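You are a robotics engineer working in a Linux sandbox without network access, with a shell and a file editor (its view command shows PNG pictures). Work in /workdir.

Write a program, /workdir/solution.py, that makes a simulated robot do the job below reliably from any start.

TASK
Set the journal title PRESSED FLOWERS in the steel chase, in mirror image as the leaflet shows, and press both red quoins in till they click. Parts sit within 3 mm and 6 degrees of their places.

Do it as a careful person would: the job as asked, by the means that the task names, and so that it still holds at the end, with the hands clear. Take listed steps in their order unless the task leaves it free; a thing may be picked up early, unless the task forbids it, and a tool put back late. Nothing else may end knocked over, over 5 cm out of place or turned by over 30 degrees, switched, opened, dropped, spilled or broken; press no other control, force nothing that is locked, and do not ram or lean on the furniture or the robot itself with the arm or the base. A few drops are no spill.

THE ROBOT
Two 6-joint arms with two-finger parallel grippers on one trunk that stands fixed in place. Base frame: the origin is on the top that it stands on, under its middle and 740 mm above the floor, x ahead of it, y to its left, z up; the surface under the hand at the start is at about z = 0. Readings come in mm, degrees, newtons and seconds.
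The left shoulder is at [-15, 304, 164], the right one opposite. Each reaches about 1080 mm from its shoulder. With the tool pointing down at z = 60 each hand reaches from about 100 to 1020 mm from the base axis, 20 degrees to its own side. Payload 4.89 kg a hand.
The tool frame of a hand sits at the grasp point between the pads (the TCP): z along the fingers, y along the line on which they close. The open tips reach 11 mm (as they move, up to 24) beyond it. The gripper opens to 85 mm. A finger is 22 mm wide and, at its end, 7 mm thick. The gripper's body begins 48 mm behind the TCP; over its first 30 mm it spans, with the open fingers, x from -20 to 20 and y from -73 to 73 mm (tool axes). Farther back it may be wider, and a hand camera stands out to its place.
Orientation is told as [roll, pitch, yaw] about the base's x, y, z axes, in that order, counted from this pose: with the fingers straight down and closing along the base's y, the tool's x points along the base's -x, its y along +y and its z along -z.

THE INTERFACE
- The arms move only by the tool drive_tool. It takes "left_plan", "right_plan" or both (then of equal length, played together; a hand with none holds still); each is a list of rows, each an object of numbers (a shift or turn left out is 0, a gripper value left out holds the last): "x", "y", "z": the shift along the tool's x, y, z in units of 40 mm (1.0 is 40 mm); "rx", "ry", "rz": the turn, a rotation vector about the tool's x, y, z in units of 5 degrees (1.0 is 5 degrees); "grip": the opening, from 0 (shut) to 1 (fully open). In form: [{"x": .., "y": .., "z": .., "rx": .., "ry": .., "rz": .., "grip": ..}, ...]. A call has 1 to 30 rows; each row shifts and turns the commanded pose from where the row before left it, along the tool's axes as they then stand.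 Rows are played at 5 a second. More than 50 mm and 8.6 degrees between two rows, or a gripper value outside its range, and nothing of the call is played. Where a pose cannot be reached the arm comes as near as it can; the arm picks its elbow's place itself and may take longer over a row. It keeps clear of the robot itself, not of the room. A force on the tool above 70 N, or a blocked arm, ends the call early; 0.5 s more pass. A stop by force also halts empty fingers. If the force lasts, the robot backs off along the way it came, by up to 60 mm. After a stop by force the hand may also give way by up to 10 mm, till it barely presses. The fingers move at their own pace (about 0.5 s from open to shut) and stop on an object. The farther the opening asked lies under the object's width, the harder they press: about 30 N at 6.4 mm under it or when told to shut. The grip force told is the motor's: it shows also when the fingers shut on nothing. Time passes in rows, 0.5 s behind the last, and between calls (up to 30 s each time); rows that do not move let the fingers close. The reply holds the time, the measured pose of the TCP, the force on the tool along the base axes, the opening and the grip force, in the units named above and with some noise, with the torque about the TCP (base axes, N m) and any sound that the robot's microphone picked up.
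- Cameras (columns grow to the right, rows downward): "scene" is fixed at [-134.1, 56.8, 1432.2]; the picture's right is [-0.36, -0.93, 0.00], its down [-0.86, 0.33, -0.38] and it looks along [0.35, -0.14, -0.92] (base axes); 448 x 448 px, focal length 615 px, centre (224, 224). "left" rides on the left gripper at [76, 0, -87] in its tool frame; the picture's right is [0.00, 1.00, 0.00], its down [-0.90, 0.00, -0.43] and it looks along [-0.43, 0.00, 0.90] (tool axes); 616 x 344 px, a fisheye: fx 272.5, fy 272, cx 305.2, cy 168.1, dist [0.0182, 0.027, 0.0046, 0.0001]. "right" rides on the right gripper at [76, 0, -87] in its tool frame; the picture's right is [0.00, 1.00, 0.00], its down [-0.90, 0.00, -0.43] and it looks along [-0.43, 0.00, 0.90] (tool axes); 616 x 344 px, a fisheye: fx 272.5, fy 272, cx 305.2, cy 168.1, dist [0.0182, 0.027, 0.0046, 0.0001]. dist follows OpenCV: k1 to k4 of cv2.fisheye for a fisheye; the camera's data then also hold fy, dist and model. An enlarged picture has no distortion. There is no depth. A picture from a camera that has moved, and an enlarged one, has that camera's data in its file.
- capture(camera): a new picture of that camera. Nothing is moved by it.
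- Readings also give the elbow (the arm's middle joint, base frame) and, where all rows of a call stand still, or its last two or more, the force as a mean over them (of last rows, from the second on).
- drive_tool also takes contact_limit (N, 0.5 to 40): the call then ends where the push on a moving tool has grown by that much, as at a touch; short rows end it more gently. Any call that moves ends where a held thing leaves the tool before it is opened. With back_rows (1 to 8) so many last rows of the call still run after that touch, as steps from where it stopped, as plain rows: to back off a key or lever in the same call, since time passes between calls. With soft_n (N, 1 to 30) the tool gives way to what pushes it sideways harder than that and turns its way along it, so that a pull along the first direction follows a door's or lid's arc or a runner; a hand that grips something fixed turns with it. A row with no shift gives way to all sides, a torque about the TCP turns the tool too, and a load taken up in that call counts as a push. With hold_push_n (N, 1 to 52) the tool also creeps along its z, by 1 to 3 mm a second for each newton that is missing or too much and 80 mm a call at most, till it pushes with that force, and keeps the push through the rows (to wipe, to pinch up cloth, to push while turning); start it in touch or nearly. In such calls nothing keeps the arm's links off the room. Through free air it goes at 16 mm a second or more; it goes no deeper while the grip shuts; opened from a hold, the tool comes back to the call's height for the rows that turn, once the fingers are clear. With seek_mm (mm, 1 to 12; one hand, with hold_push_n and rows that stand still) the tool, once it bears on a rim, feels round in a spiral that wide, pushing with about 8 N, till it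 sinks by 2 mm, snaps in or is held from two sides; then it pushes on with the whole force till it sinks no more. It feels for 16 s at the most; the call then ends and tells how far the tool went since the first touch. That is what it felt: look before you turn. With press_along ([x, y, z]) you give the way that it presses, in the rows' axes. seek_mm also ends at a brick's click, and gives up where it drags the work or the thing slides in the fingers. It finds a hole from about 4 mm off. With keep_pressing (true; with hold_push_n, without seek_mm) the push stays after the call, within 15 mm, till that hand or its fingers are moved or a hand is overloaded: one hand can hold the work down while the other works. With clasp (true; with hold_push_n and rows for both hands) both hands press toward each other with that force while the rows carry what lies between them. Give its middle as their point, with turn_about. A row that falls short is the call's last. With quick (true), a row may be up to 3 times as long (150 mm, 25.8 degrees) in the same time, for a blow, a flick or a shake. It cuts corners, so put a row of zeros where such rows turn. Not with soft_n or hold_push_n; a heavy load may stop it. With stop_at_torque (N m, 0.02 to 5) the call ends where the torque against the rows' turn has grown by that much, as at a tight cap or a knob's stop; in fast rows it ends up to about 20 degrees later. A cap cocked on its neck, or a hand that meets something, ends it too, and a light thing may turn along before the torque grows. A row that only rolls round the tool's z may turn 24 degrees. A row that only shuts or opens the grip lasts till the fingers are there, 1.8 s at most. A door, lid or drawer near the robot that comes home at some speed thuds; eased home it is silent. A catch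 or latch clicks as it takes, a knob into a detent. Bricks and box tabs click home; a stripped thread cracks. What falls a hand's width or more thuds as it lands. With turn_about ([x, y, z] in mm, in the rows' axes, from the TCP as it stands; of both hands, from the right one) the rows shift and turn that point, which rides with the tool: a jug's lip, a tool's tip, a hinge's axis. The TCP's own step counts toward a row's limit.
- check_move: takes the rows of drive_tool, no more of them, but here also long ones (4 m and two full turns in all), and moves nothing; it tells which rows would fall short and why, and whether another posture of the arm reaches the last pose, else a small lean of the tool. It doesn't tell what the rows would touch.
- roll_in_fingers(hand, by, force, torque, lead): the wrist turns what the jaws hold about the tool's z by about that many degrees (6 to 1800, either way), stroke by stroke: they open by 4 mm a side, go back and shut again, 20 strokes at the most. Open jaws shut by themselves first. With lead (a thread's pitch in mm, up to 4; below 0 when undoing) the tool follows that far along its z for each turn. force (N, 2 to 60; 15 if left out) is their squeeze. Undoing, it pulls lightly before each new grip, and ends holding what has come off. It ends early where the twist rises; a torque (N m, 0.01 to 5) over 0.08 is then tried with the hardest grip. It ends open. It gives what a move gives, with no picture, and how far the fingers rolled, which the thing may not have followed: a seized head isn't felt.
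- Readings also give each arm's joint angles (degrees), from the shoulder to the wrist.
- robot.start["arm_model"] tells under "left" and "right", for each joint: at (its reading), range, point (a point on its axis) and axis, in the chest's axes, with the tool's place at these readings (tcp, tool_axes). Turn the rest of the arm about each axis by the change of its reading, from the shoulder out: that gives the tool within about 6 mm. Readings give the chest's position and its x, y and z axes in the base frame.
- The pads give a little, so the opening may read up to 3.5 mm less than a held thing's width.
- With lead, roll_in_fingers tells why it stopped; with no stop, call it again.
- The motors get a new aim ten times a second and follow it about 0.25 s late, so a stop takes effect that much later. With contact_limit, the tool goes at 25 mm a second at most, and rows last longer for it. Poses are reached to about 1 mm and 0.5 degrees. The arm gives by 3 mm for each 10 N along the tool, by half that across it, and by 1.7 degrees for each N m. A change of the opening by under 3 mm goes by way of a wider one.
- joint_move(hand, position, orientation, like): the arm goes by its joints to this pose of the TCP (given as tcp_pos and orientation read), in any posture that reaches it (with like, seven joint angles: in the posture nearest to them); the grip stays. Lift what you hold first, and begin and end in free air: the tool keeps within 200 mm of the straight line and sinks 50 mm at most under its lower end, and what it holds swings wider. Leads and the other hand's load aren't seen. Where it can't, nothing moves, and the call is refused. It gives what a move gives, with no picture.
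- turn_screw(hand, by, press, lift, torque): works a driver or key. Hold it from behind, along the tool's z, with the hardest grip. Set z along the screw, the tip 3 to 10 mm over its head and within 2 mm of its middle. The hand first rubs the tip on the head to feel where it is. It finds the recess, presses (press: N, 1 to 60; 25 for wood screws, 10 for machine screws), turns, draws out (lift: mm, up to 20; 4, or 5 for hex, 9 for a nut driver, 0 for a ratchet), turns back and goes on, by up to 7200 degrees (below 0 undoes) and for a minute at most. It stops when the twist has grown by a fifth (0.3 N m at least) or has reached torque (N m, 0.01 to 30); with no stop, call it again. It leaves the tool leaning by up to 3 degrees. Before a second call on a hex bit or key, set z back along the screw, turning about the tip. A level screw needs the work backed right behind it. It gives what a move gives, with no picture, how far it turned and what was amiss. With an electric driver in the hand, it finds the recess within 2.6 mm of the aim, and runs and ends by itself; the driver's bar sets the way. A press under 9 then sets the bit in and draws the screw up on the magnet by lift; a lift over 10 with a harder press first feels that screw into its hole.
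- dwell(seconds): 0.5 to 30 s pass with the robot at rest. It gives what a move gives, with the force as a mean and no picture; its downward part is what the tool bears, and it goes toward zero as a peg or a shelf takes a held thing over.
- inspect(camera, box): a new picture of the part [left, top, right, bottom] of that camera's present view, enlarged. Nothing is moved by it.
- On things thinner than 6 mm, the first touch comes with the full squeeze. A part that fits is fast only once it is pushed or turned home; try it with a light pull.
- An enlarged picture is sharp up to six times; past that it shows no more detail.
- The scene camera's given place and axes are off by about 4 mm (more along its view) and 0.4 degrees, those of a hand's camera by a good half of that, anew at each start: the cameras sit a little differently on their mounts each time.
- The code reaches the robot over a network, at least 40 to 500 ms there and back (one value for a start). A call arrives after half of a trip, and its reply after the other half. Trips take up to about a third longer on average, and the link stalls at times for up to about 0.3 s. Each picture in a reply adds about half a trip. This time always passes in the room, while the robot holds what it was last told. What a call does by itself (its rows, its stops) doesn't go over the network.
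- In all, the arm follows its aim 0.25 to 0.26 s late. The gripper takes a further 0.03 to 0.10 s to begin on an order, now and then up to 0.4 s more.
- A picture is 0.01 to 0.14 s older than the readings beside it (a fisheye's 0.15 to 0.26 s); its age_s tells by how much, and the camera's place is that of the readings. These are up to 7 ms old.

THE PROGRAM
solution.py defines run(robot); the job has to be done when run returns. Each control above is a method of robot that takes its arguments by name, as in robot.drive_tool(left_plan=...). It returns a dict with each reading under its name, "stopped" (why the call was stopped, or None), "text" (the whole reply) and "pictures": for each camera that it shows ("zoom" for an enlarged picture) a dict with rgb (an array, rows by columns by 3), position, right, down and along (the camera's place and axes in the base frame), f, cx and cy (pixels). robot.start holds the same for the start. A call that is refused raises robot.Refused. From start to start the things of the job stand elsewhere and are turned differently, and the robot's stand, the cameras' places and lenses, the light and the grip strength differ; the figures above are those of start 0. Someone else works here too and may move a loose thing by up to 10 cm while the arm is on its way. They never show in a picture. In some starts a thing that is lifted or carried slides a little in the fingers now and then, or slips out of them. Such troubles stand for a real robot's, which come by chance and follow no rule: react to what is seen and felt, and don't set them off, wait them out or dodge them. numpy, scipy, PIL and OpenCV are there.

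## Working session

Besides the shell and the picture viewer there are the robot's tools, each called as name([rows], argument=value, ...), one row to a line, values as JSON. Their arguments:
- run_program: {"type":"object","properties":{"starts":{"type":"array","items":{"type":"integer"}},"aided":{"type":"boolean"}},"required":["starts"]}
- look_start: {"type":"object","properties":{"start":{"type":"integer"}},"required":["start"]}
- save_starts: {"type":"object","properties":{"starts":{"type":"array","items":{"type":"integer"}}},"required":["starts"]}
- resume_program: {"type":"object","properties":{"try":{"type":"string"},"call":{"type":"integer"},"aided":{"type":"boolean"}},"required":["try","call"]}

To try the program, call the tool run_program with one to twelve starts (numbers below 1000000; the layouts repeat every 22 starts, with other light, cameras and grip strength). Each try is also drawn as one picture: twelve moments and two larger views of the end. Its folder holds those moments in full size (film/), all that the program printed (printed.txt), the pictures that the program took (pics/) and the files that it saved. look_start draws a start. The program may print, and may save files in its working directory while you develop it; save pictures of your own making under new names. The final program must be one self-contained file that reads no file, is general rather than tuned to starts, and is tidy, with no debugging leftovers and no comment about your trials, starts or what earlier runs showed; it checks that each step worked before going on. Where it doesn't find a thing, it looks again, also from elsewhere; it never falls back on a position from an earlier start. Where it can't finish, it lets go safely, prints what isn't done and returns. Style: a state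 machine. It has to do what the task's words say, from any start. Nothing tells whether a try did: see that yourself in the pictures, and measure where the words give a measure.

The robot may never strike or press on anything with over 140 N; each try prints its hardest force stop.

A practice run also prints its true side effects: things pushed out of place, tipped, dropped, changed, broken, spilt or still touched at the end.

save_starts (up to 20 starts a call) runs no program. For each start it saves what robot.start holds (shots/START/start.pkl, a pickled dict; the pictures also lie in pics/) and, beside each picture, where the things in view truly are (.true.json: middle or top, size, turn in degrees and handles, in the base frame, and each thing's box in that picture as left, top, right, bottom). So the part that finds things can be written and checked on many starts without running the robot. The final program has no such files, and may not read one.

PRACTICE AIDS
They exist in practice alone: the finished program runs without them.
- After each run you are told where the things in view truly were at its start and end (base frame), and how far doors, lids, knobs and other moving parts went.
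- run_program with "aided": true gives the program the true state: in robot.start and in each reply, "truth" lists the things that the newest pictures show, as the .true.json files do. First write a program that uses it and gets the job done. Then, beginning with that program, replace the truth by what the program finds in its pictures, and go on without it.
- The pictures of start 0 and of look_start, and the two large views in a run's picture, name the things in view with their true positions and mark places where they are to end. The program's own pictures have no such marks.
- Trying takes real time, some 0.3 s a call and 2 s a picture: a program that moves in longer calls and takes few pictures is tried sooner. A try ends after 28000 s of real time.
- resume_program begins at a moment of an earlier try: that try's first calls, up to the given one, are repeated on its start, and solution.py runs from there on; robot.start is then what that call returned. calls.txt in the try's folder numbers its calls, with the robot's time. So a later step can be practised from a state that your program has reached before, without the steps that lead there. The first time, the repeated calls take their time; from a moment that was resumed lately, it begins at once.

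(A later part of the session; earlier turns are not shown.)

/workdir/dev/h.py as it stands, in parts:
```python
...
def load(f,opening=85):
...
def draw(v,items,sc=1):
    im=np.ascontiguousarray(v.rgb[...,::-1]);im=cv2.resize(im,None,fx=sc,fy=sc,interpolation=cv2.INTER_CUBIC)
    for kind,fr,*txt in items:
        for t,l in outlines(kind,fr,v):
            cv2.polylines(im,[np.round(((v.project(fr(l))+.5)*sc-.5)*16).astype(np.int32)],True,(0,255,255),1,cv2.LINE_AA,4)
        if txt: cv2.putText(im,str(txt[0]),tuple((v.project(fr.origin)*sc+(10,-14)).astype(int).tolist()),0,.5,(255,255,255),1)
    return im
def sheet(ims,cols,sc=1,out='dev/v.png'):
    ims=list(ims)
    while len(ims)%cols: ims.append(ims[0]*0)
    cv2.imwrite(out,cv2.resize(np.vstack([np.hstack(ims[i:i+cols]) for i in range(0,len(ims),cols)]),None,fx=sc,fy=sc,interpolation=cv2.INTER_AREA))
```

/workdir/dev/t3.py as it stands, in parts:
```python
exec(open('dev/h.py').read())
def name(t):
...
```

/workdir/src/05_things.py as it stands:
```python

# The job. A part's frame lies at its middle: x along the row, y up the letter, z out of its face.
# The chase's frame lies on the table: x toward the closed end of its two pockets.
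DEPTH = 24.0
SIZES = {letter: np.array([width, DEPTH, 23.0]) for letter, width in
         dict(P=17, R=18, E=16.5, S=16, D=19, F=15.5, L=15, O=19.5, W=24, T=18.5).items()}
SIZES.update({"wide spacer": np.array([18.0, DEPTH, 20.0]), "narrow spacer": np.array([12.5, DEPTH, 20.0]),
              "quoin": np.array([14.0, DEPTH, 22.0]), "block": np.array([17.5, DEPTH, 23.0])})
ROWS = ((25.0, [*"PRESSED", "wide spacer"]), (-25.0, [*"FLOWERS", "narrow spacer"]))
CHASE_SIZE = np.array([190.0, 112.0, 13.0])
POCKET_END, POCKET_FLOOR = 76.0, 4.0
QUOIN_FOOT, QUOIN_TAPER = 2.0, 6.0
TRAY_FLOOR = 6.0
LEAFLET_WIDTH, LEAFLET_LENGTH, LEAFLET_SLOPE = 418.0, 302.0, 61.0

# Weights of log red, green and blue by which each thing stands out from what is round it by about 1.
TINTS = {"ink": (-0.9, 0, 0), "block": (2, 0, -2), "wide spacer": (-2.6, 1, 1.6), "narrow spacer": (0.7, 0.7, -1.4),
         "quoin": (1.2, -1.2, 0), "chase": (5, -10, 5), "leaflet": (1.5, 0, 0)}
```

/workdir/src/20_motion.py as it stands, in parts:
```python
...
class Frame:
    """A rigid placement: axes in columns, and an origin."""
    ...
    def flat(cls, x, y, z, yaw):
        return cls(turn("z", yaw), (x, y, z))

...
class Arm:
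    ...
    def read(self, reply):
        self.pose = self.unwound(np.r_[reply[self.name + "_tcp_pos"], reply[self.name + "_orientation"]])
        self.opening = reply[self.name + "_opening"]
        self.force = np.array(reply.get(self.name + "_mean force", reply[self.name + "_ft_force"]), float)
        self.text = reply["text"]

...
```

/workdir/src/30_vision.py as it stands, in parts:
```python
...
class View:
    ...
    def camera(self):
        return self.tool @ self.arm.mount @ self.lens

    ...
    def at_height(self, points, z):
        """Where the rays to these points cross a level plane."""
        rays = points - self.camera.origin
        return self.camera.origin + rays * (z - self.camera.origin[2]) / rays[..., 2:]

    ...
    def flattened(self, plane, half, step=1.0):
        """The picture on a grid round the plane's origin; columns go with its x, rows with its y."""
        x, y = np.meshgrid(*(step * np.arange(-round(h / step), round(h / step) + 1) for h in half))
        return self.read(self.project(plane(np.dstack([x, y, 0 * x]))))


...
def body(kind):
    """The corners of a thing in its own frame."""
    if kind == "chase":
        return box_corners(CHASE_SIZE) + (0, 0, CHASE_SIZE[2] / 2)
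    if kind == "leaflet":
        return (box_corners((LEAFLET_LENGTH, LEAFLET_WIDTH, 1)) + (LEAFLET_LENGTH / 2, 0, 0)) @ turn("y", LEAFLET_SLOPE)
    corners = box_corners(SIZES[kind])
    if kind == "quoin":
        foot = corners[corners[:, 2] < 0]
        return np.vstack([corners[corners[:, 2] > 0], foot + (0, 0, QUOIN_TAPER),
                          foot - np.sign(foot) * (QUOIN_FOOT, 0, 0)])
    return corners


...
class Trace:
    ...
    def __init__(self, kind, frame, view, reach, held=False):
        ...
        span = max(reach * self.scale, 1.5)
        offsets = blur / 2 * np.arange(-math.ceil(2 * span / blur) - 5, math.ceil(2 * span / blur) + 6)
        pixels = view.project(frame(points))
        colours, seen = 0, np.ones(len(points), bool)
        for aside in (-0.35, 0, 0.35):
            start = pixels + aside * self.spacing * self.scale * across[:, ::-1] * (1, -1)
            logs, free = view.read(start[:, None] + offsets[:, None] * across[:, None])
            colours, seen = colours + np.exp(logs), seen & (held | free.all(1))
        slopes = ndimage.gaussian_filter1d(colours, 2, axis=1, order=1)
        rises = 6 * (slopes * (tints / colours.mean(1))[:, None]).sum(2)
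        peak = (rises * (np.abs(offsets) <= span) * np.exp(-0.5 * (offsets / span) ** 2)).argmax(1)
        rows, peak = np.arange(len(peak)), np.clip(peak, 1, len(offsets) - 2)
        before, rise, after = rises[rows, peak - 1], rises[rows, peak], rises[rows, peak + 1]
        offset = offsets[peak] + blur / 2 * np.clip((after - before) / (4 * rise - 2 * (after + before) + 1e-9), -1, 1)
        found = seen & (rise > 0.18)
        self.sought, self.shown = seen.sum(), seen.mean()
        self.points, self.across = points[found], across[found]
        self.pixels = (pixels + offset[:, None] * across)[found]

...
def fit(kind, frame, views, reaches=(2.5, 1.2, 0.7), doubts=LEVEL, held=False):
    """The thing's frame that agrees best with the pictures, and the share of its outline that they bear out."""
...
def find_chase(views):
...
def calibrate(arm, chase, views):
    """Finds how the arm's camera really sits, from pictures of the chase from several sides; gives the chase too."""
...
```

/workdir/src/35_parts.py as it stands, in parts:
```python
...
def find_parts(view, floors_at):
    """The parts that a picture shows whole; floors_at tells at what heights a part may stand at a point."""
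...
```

run_program(starts=[8,37])

```text
start 8: the program ran to its end; ended at 184 s after 146 calls; force stops 0; side effects: none; picture: runs/012_start8/film.png
truly, at the start (base frame, mm): steel chase middle [317.0, -87.0, 7.0], turned -87.0 degrees; letter p block middle [253.0, -214.0, 12.0], turned -38.0 degrees; letter r block middle [305.0, -531.0, 12.0], turned -147.0 degrees; letter e block middle [394.0, 290.0, 12.0], turned -117.0 degrees; letter s block middle [381.0, -215.0, 12.0], turned -180.0 degrees; letter s block middle [426.0, -243.0, 12.0], turned 172.0 degrees; letter e block middle [204.0, -135.0, 12.0], turned 86.0 degrees; letter d block middle [440.0, 5.0, 12.0], turned 2.0 degrees; wide spacer block middle [437.0, -83.0, 10.0], turned 104.0 degrees; letter f block middle [237.0, 150.0, 18.0], turned 38.0 degrees; letter l block middle [211.0, 280.0, 12.0], turned -24.0 degrees; letter o block middle [449.0, 109.0, 12.0], turned -151.0 degrees; letter w block middle [387.0, -424.0, 18.0], turned -114.0 degrees; letter e block middle [82.0, 13.0, 12.0], turned 140.0 degrees; letter r block middle [182.0, -54.0, 12.0], turned -94.0 degrees; letter s block middle [443.0, -328.0, 8.0], turned 34.0 degrees
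truly, at the end (base frame, mm): steel chase middle [317.0, -87.0, 7.0], turned -87.0 degrees; letter p block middle [158.0, -226.0, 12.0], turned -40.0 degrees; letter r block middle [305.0, -531.0, 12.0], turned -147.0 degrees; letter e block middle [394.0, 290.0, 12.0], turned -117.0 degrees; letter s block middle [381.0, -215.0, 12.0], turned -180.0 degrees; letter s block middle [426.0, -243.0, 12.0], turned 172.0 degrees; letter e block middle [204.0, -135.0, 12.0], turned 86.0 degrees; letter d block middle [440.0, 5.0, 12.0], turned 2.0 degrees; wide spacer block middle [437.0, -83.0, 10.0], turned 104.0 degrees; letter f block middle [237.0, 150.0, 18.0], turned 38.0 degrees; letter l block middle [211.0, 280.0, 12.0], turned -24.0 degrees; letter o block middle [449.0, 109.0, 12.0], turned -151.0 degrees; letter w block middle [387.0, -424.0, 18.0], turned -114.0 degrees; letter e block middle [82.0, 13.0, 12.0], turned 140.0 degrees; letter r block middle [182.0, -54.0, 12.0], turned -94.0 degrees; letter s block middle [443.0, -328.0, 8.0], turned 34.0 degrees
[316.44320411 -87.0800541    0.        ] -87.27225930633782 [-9.02225656e-01  1.77918382e+00  5.69021489e+00  4.21087984e-04
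  9.82377678e-05 -9.00754508e-04]
[316.81597594 -87.22458147   0.        ] -87.38927527486912 [-1.89499134e+00 -9.43726275e-01  8.20192407e-01 -1.44573044e-03
 -8.51190597e-04  1.18899942e-03]
[('D', [440.0, 4.0, 12.0]), ('O', [449.0, 108.0, 12.0]), ('F', [233.0, 150.0, 12.0]), ('P', [361.0, 212.0, 12.0]), ('E', [395.0, 290.0, 12.0]), ('wide spacer', [437.0, -84.0, 10.0]), ('L', [211.0, 280.0, 12.0]), ('R', [181.0, -54.0, 12.0]), ('E', [82.0, 13.0, 12.0]), ('S', [426.0, -244.0, 12.0]), ('S', [380.0, -215.0, 12.0]), ('P', [252.0, -215.0, 12.0]), ('block', [443.0, -329.0, 9.0]), ('R', [304.0, -531.0, 12.0]), ('W', [385.0, -425.0, 12.0]), ('T', [322.0, -355.0, 12.0]), ('quoin', [529.0, -454.0, 11.0]), ('quoin', [225.0, -317.0, 11.0]), ('E', [204.0, -136.0, 12.0]), ('narrow spacer', [138.0, -197.0, 10.0])]

start 37: the program ran to its end; ended at 163 s after 127 calls; force stops 0; side effects: none; picture: runs/012_start37/film.png
truly, at the start (base frame, mm): steel chase middle [329.0, 77.0, 7.0], turned -78.0 degrees; letter p block middle [299.0, 223.0, 12.0], turned 109.0 degrees; letter r block middle [170.0, -41.0, 12.0], turned -52.0 degrees; letter e block middle [269.0, 321.0, 18.0], turned 17.0 degrees; letter s block middle [114.0, 208.0, 12.0], turned -155.0 degrees; letter s block middle [221.0, -219.0, 18.0], turned -140.0 degrees; letter e block middle [219.0, 44.0, 12.0], turned 160.0 degrees; letter d block middle [189.0, 189.0, 12.0], turned -155.0 degrees; wide spacer block middle [449.0, 69.0, 10.0], turned 26.0 degrees; letter f block middle [282.0, 277.0, 18.0], turned 154.0 degrees; letter l block middle [379.0, 277.0, 18.0], turned -48.0 degrees; letter o block middle [413.0, 463.0, 12.0], turned 172.0 degrees; letter w block middle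 [92.0, -140.0, 12.0], turned -169.0 degrees; letter e block middle [69.0, 259.0, 12.0], turned 84.0 degrees; letter r block middle [435.0, 175.0, 12.0], turned 173.0 degrees; letter s block middle [265.0, -128.0, 18.0], turned -38.0 degrees
truly, at the end (base frame, mm): steel chase middle [329.0, 77.0, 7.0], turned -78.0 degrees; letter p block middle [299.0, 223.0, 12.0], turned 109.0 degrees; letter r block middle [170.0, -41.0, 12.0], turned -52.0 degrees; letter e block middle [269.0, 321.0, 18.0], turned 17.0 degrees; letter s block middle [114.0, 208.0, 12.0], turned -155.0 degrees; letter s block middle [221.0, -219.0, 18.0], turned -140.0 degrees; letter e block middle [219.0, 44.0, 12.0], turned 160.0 degrees; letter d block middle [189.0, 189.0, 12.0], turned -155.0 degrees; wide spacer block middle [449.0, 69.0, 10.0], turned 26.0 degrees; letter f block middle [282.0, 277.0, 18.0], turned 154.0 degrees; letter l block middle [379.0, 277.0, 18.0], turned -48.0 degrees; letter o block middle [413.0, 463.0, 12.0], turned 172.0 degrees; letter w block middle [92.0, -140.0, 12.0], turned -169.0 degrees; letter e block middle [69.0, 259.0, 12.0], turned 84.0 degrees; letter r block middle [435.0, 175.0, 12.0], turned 173.0 degrees; letter s block middle [265.0, -128.0, 18.0], turned -38.0 degrees
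[329.10775882  77.68832577   0.        ] -78.56095606520662 [ 1.36219010e+00 -7.42616183e-01  1.14520133e+00  1.05346490e-03
  1.50074715e-03  1.10100932e-03]
[328.74876972  77.25075514   0.        ] -78.54226204122764 [ 1.63637178e+00 -1.08750402e+00 -1.08710691e+00 -6.78314883e-04
 -1.52646331e-03  1.51157167e-03]
[('E', [219.0, 44.0, 12.0]), ('R', [434.0, 175.0, 12.0]), ('P', [299.0, 223.0, 12.0]), ('L', [378.0, 280.0, 12.0]), ('F', [279.0, 280.0, 12.0]), ('E', [266.0, 324.0, 12.0]), ('quoin', [447.0, -79.0, 11.0]), ('wide spacer', [448.0, 71.0, 18.0]), ('L', [373.0, 397.0, 11.0]), ('O', [413.0, 463.0, 11.0]), ('R', [170.0, -40.0, 12.0]), ('D', [188.0, 189.0, 12.0]), ('S', [114.0, 209.0, 12.0]), ('narrow spacer', [185.0, 142.0, 10.0]), ('E', [68.0, 259.0, 12.0]), ('T', [306.0, -181.0, 12.0]), ('S', [261.0, -127.0, 12.0]), ('S', [219.0, -214.0, 12.0]), ('W', [91.0, -139.0, 12.0]), ('quoin', [69.0, -61.0, 18.0])]
```

```bash
cd /workdir; cat > dev/t5.py <<'E'
exec(open('dev/h.py').read())
ims=[]
for f in ('runs/012_start8','runs/012_start37'):
    arms,V,_=load(f)
    S=[v for v in V if v.tag=='survey'];c,s=find_chase(S)
    for n,a in arms.items():
        c2,m=calibrate(a,c,[v for v in V if v.tag in('chase','survey') and v.arm is a])
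        print(n,c2.origin,m[:3],np.degrees(m[3:]))
        for v in V:
            if v.arm is a and v.tag=='chase':
                g,s=fit('chase',c2,[v],(2,1),(20,20,20,0,0,1));print('    ',g.origin-c2.origin,round(g.yaw-c2.yaw,2),round(s,2),v.lens.origin)
    for i,v in enumerate(V):
        if v.tag[:4] in('clos','side') and 'wide' not in v.tag and 'narrow' not in v.tag:
            im=np.ascontiguousarray(v.rgb[...,::-1]);cv2.putText(im,f'{i} {v.tag}',(5,30),0,1,(0,255,255),2);ims.append(im)
sheet(ims,7,.33)
E
python3 dev/t5.py
```

```text
left [316.82 -87.23   0.  ] [-1.89 -0.95  0.82] [-0.09 -0.05  0.07]
     [-0.    0.02  0.01] 0.01 0.92 [ 75.27  -0.29 -88.12]
     [0.   0.06 0.  ] 0.01 0.93 [ 76.17  -0.37 -87.86]
     [ 0.   -0.04  0.04] -0.01 0.93 [ 76.62   0.33 -87.88]
right [316.44 -87.08   0.  ] [-0.9   1.78  5.69] [ 0.02  0.01 -0.05]
     [ 0.1  -0.3   0.31] -0.0 0.91 [ 76.36   0.62 -87.39]
     [0.02 0.22 0.44] 0.0 0.89 [ 76.43  -0.19 -87.22]
     [-0.06 -0.04 -0.02] -0.03 0.9 [ 75.3   -0.72 -87.21]
left [328.75  77.25   0.  ] [ 1.64 -1.09 -1.09] [-0.04 -0.09  0.09]
     [-0.01  0.01 -0.11] -0.02 0.93 [ 76.16  -0.78 -87.7 ]
     [ 0.09 -0.07  0.03] 0.02 0.91 [ 76.64   0.32 -87.57]
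     [-0.04 -0.   -0.08] -0.02 0.93 [ 75.64   0.65 -87.75]
right [329.11  77.69   0.  ] [ 1.36 -0.74  1.15] [0.06 0.09 0.06]
     [-0.01  0.06  0.12] 0.03 0.9 [ 75.33   0.42 -87.17]
     [ 0.   -0.09 -0.09] 0.01 0.89 [ 76.27   0.5  -86.94]
     [ 0.01 -0.03  0.02] -0.03 0.93 [ 76.57  -0.2  -87.15]
```

View /workdir/dev/v.png

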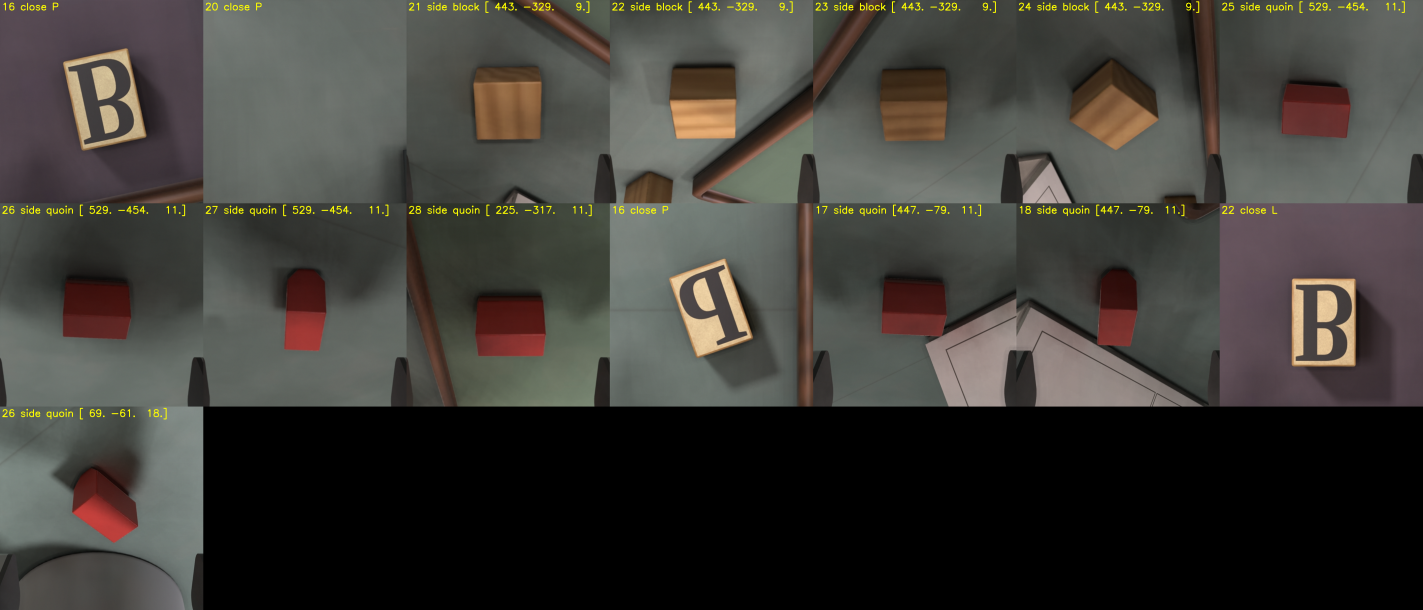

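```bash
cd /workdir; cat > dev/t6.py <<'E'
exec(open('dev/h.py').read())
import scipy.optimize as so
sets=[];ims=[]
for f,ids,pos in (('runs/012_start8',(25,26,27),(529,-454,11)),('runs/012_start37',(17,18),(447,-79,11))):
    arms,V,_=load(f)
    S=[v for v in V if v.tag=='survey'];c,s=find_chase(S)
    for n,a in arms.items(): calibrate(a,c,[v for v in V if v.tag in('chase','survey') and v.arm is a])
    vs=[V[i] for i in ids];p=[p for p in find_parts(vs[0],lambda p:(0,)) if p.kind=='quoin'][0]
    sets.append((vs,fit('quoin',p.frame,vs)[0]))
    if '37' in f:
        v=V[22];fr=Frame.flat(373,398,29,0);o=v.at_height(v.camera((0,0,100)),29);fr=Frame.flat(*o,0)
        for it in range(3):
            lg,_=v.flattened(fr,(25,25),1/16);rgb=np.exp(lg)-4;ch=cv2.GaussianBlur(rgb[...,0]-rgb[...,2],(0,0),1.5)
            m=(ch>np.median(ch)+0.4*(np.percentile(ch,97)-np.median(ch))).astype(np.uint8)
            (cx,cy),(w,h),ang=cv2.minAreaRect(max(cv2.findContours(m,0,1)[0],key=cv2.contourArea))
            while ang>45: ang-=90;w,h=h,w
            while ang<-45: ang+=90;w,h=h,w
            fr=fr@Frame.flat((cx-400)/16,(cy-400)/16,0,ang+(90 if w>h else 0))
        print('B',w/16,h/16)
        for k in (0,180):
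            lg,_=v.flattened(fr@Frame.flat(0,0,0,k),(13,13),1/16);o=(np.exp(lg)-4)[::-1][:416,:416]
            if o[:,250:300,0].mean()<o[:,116:166,0].mean() and o[190:220,100:300,0].mean()<1e9: pickle.dump(o.astype(np.float32),open('dev/B.pkl','wb'))
def cost(x):
    global QUOIN_FOOT,QUOIN_TAPER
    SIZES['quoin']=np.array(x[:3]);QUOIN_FOOT,QUOIN_TAPER=x[3:]
    return -sum(fit('quoin',Frame(fr.axes,np.r_[fr.origin[:2],x[2]/2]),vs,(1.5,1,1),(20,20,.3,0,0,1))[1] for vs,fr in sets)
r=so.minimize(cost,[14,24,22,2,6],method='Nelder-Mead',options=dict(maxfev=250,initial_simplex=np.array([14,24,22,2,6])+np.vstack([np.zeros(5),np.diag([.6,.4,.5,1,2])])))
print(r.x,r.fun/2);cost(r.x)
for vs,fr in sets:
    fr=fit('quoin',fr,vs,(1.5,1,1),(20,20,.3,0,0,1))[0];print(fr.origin)
    ims+=[draw(v,[('quoin',fr)])[130:490,130:490] for v in vs]
sheet(ims,5,.8,'dev/v2.png')
E
python3 dev/t6.py; python3 dev/mkglyph.py | tail -1; python3 -c "
import cv2,numpy as np
a=cv2.imread('dev/v2.png');b=cv2.imread('dev/v.png')[208:]
o=np.zeros((a.shape[0]+b.shape[0],max(a.shape[1],b.shape[1]),3),np.uint8);o[:a.shape[0],:a.shape[1]]=a;o[a.shape[0]:,:b.shape[1]]=b;cv2.imwrite('dev/v.png',o)"
```

```text
B 17.625 24.125
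[13.45 23.74 21.67  5.06  6.75] -0.903644389761791
[ 528.03 -453.91   10.41]
[447.16 -79.23  10.39]
B [30, 13, 13] [0. 0.] [15.22 20.84]
```

View /workdir/dev/v.png

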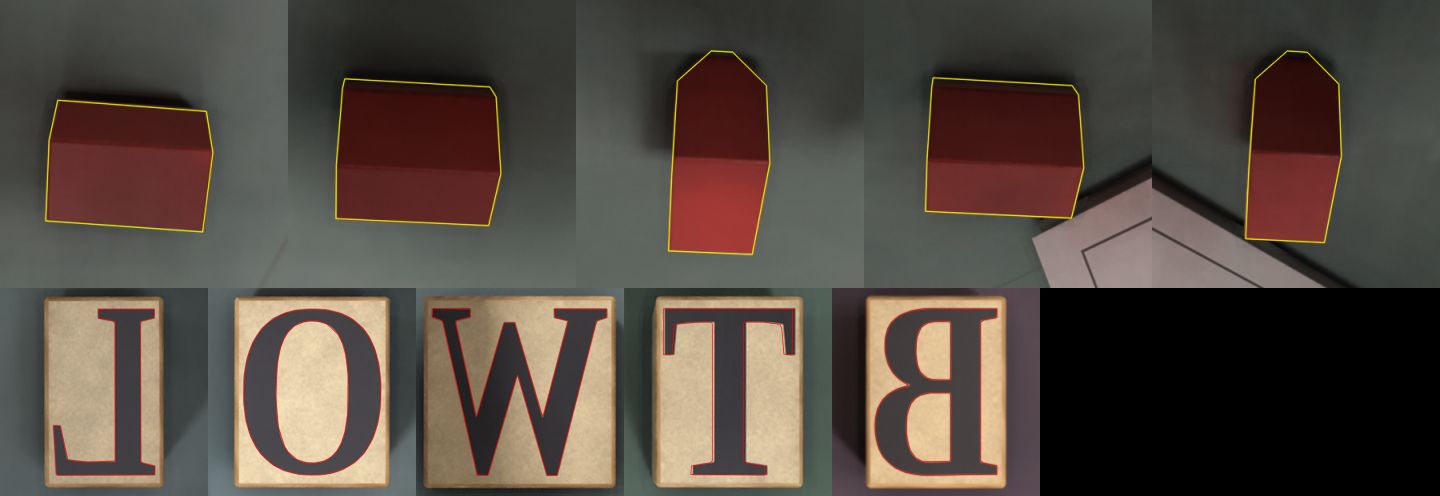

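```bash
cd /workdir; sed -i 's/W=24, T=18.5)/W=24, B=17.5, T=18.5)/' src/05_things.py; python3 - <<'E'
s=open('dev/t6.py').read()
a=s.index("    if '37' in f");b=s.index('def cost');c=s.index('r=so.min')
s=s[:a]+s[b:c]+'''
print(cost([13.6,24,22,2.5,5])/2)
for vs,fr in sets:
    fr=fit('quoin',fr,vs,(1.5,1,1),(20,20,.3,0,0,1))[0]
    v=vs[-1];ims.append(draw(v,[('quoin',fr)],2)[360:960,400:840])
    g=np.clip((v.logs-v.arm.table)@TINTS['quoin']*170,0,255).astype(np.uint8);v.rgb=np.dstack([g]*3)
    ims.append(draw(v,[('quoin',fr)],2)[360:960,400:840])
sheet(ims,4,.8)
'''
open('dev/t6b.py','w').write(s)
E
python3 dev/t6b.py
```

```text
-0.5997329420199631
```

View /workdir/dev/v.png

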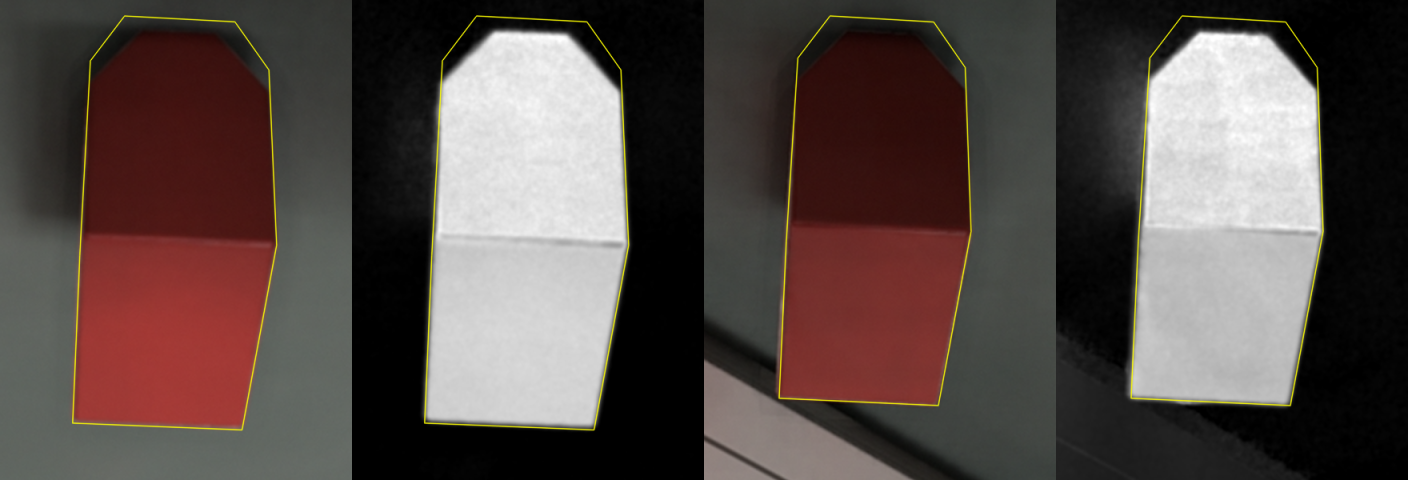

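```bash
cd /workdir; python3 - <<'E'
s=open('src/30_vision.py').read()
a=s.index('        slopes = ndimage.gaussian_filter1d(colours');b=s.index('        peak = (rises')
s=s[:a]+'''        # The plain colours tell best where a blurred edge lies; their logs tell it from a shadow.
        plain, logs = (6 * (ndimage.gaussian_filter1d(values, 2, axis=1, order=1) * tints[:, None]).sum(2)
                       for values in (colours / colours.mean(1, keepdims=True), np.log(colours)))
        rises = np.minimum(plain, 1.6 * logs)
'''+s[b:]
s=s.replace("foot - np.sign(foot) * (QUOIN_FOOT, 0, 0)","foot - np.sign(foot) * QUOIN_FOOT")
open('src/30_vision.py','w').write(s)
s=open('src/05_things.py').read()
s=s.replace("QUOIN_FOOT, QUOIN_TAPER = 2.0, 6.0","QUOIN_TAPER, QUOIN_FOOT = 6.5, (3.8, 1.2, 0)      # how high its foot is bevelled, and by how much")
open('src/05_things.py','w').write(s)
s=open('dev/t6.py').read()
a=s.index("    if '37' in f");b=s.index('def cost')
s=s[:a]+s[b:]
s=s.replace("QUOIN_FOOT,QUOIN_TAPER=x[3:]","QUOIN_FOOT=(x[3],x[5],0);QUOIN_TAPER=x[4]").replace("[14,24,22,2,6]","[13.7,24,22,3.8,6.5,1.2]").replace("np.zeros(5),np.diag([.6,.4,.5,1,2])","np.zeros(6),np.diag([.3,.3,.3,.4,.6,.4])")
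open('dev/t6.py','w').write(s)
E
python3 dev/t6.py;  python3 dev/t5.py | head -8
```

```text
[13.45 23.75 22.09  3.9   7.2   1.49] -0.8173702728908796
[ 528.02 -453.92   10.24]
[447.15 -79.23  10.23]
left [316.82 -87.23   0.  ] [-1.9  -0.95  0.82] [-0.08 -0.05  0.07]
     [-0.    0.02  0.01] 0.01 0.92 [ 75.27  -0.29 -88.12]
     [0.   0.06 0.  ] 0.0 0.93 [ 76.17  -0.37 -87.86]
     [ 0.   -0.05  0.04] -0.01 0.93 [ 76.62   0.33 -87.88]
right [316.44 -87.08   0.  ] [-0.9   1.78  5.69] [ 0.02  0.01 -0.05]
     [ 0.1  -0.3   0.31] -0.0 0.91 [ 76.36   0.62 -87.39]
     [0.02 0.22 0.44] 0.0 0.89 [ 76.43  -0.19 -87.22]
     [-0.06 -0.04 -0.01] -0.03 0.9 [ 75.3   -0.72 -87.21]
```

run_program(starts=[7])

```text
start 7: the program ran to its end; ended at 265 s after 164 calls; force stops 0; side effects: none; picture: runs/013_start7/film.png
truly, at the start (base frame, mm): steel chase middle [300.0, 10.0, 7.0], turned -90.0 degrees; letter p block middle [211.0, 53.0, 12.0], turned -101.0 degrees; letter r block middle [500.0, -300.0, 12.0], turned 14.0 degrees; letter e block middle [277.0, 261.0, 18.0], turned -144.0 degrees; letter s block middle [55.0, -235.0, 12.0], turned 110.0 degrees; letter s block middle [283.0, -400.0, 12.0], turned -7.0 degrees; letter e block middle [399.0, 69.0, 12.0], turned 134.0 degrees; letter d block middle [384.0, -82.0, 12.0], turned -179.0 degrees; wide spacer block middle [209.0, 116.0, 10.0], turned -155.0 degrees; letter f block middle [130.0, 259.0, 12.0], turned -41.0 degrees; letter l block middle [109.0, 167.0, 12.0], turned -4.0 degrees; letter o block middle [121.0, 111.0, 12.0], turned -7.0 degrees; letter w block middle [400.0, -11.0, 12.0], turned 77.0 degrees; letter e block middle [440.0, 35.0, 12.0], turned 164.0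 degrees; letter r block middle [365.0, 377.0, 12.0], turned -172.0 degrees; letter s block middle [183.0, -45.0, 12.0], turned -121.0 degrees
truly, at the end (base frame, mm): steel chase middle [300.0, 10.0, 7.0], turned -90.0 degrees; letter p block middle [325.0, -57.0, 16.0], turned -90.0 degrees; letter r block middle [500.0, -300.0, 12.0], turned 14.0 degrees; letter e block middle [229.0, -181.0, 18.0], turned -150.0 degrees; letter s block middle [55.0, -235.0, 12.0], turned 110.0 degrees; letter s block middle [283.0, -400.0, 12.0], turned -7.0 degrees; letter e block middle [325.0, -22.0, 16.0], turned -90.0 degrees; letter d block middle [384.0, -82.0, 12.0], turned -179.0 degrees; wide spacer block middle [209.0, 116.0, 10.0], turned -155.0 degrees; letter f block middle [130.0, 259.0, 12.0], turned -41.0 degrees; letter l block middle [109.0, 167.0, 12.0], turned -4.0 degrees; letter o block middle [121.0, 111.0, 12.0], turned -7.0 degrees; letter w block middle [400.0, -11.0, 12.0], turned 77.0 degrees; letter e block middle [440.0, 35.0, 12.0], turned 164.0 degrees; letter r block middle [325.0, -40.0, 16.0], turned -90.0 degrees; letter s block middle [183.0, -45.0, 12.0], turned -121.0 degrees
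.93  58.49  11.5 ] s0.91 left [ 0.  0. 79.] op36.0
[0] #76 131s pick 
      held s0.98 d[ 0.31  0.49 -0.97] rot[-0.   -0.27 -0.71]
[0] #80 133s carry 
[0] #83 133s aim chase s0.80 d[-3.81 -0.07  0.  ] 0.07
      #90 stopped in row 5 (left hand): the force on the tool changed by as much as w pos [324.7, -47.6, 40.1] F [-0.1, -0.1, 1.2] op 24.0 []
[0] #84 145s lower off [-2.04 -0.34  0.69] F[ 0.1 -0.1  1.2]
[0] #90 149s close_up off [1.56 0.26 1.49] F[-0.4 -0.3  0.4]
[0] #92 152s release 
[0] #94 152s verify P s0.94 d[0.89 0.15 0.  ] 0.22
[1] #95 152s choose R [364.67 376.24  11.5 ] s0.96 left [0. 0. 8.] op36.0
[1] #95 158s approach R [364.97 376.74  11.5 ] s0.90 left [0. 0. 8.] op36.0
[1] #99 169s pick 
      held s0.98 d[ 0.05  1.13 -0.67] rot[-0.   -0.43  0.12]
[1] #104 174s carry 
[1] #108 174s aim chase s0.77 d[ 1.63 -0.01  0.  ] -0.01
      #115 stopped in row 7 (left hand): the force on the tool changed by as much as w pos [325.1, -31.8, 39.6] F [0.5, 0.0, 0.5] op 24.1 []
[1] #109 186s lower off [-2.74 -0.36  0.4 ] F[0.  0.5 0.5]
      #117 stopped in row 4 (left hand): the force on the tool changed by as much as w pos [325.6, -33.6, 40.7] F [-0.9, -0.7, 0.0] op 24.1 []
[1] #115 188s close_up off [-0.94  0.13  1.5 ] F[ 0.7 -0.9  0. ]
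[1] #117 191s release 
[1] #119 191s verify R s0.97 d[-0.71  0.19  0.  ] 0.10
[2] #120 191s choose E [277.18 260.25  17.5 ] s0.96 left [ 0.  0. 37.] op36.0
[2] #120 195s approach E [277.18 261.02  17.5 ] s0.89 left [ 0.  0. 36.] op36.0 via [ 230.  -180.    11.5] cpu4
[2] #123 209s pick 
      held s0.98 d[ 0.85  0.24 -0.72] rot[-0.   -0.53 -0.11]
[2] #129 214s carry 
      #135 stopped in row 11 (left hand): the force on the tool changed by as much as  pos [229.9, -179.9, 41.3] F [-0.6, 0.1, 2.2] op 24.0 []
[2] #133 223s put_down 
[2] #139 223s choose E [399.59  68.24  11.5 ] s0.94 left [  0.   0. -46.] op36.0
[2] #139 227s approach E [399.62  67.98  11.5 ] s0.86 left [  0.   0. -46.] op36.0
[2] #142 241s pick 
      held s0.97 d[ 0.87 -0.77 -0.93] rot[-0.   -0.19 -0.05]
[2] #149 246s carry 
[2] #152 246s aim chase s0.85 d[ 1.55 -0.06  0.  ] 0.00
      #159 stopped in row 5 (left hand): the force on the tool changed by as much as w pos [324.6, -16.0, 40.2] F [-0.2, -0.5, 0.6] op 24.2 []
[2] #153 258s lower off [-1.72 -0.49  0.84] F[ 0.5 -0.2  0.6]
[2] #159 261s close_up off [ 0.48 -0.89  2.24] F[-0.6  1.1  0.5]
[2] #161 264s release 
[2] #163 264s verify E s0.92 d[-0.38 -0.14  0.  ] -0.07
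END filled 3 pressed 0 real 412s
```

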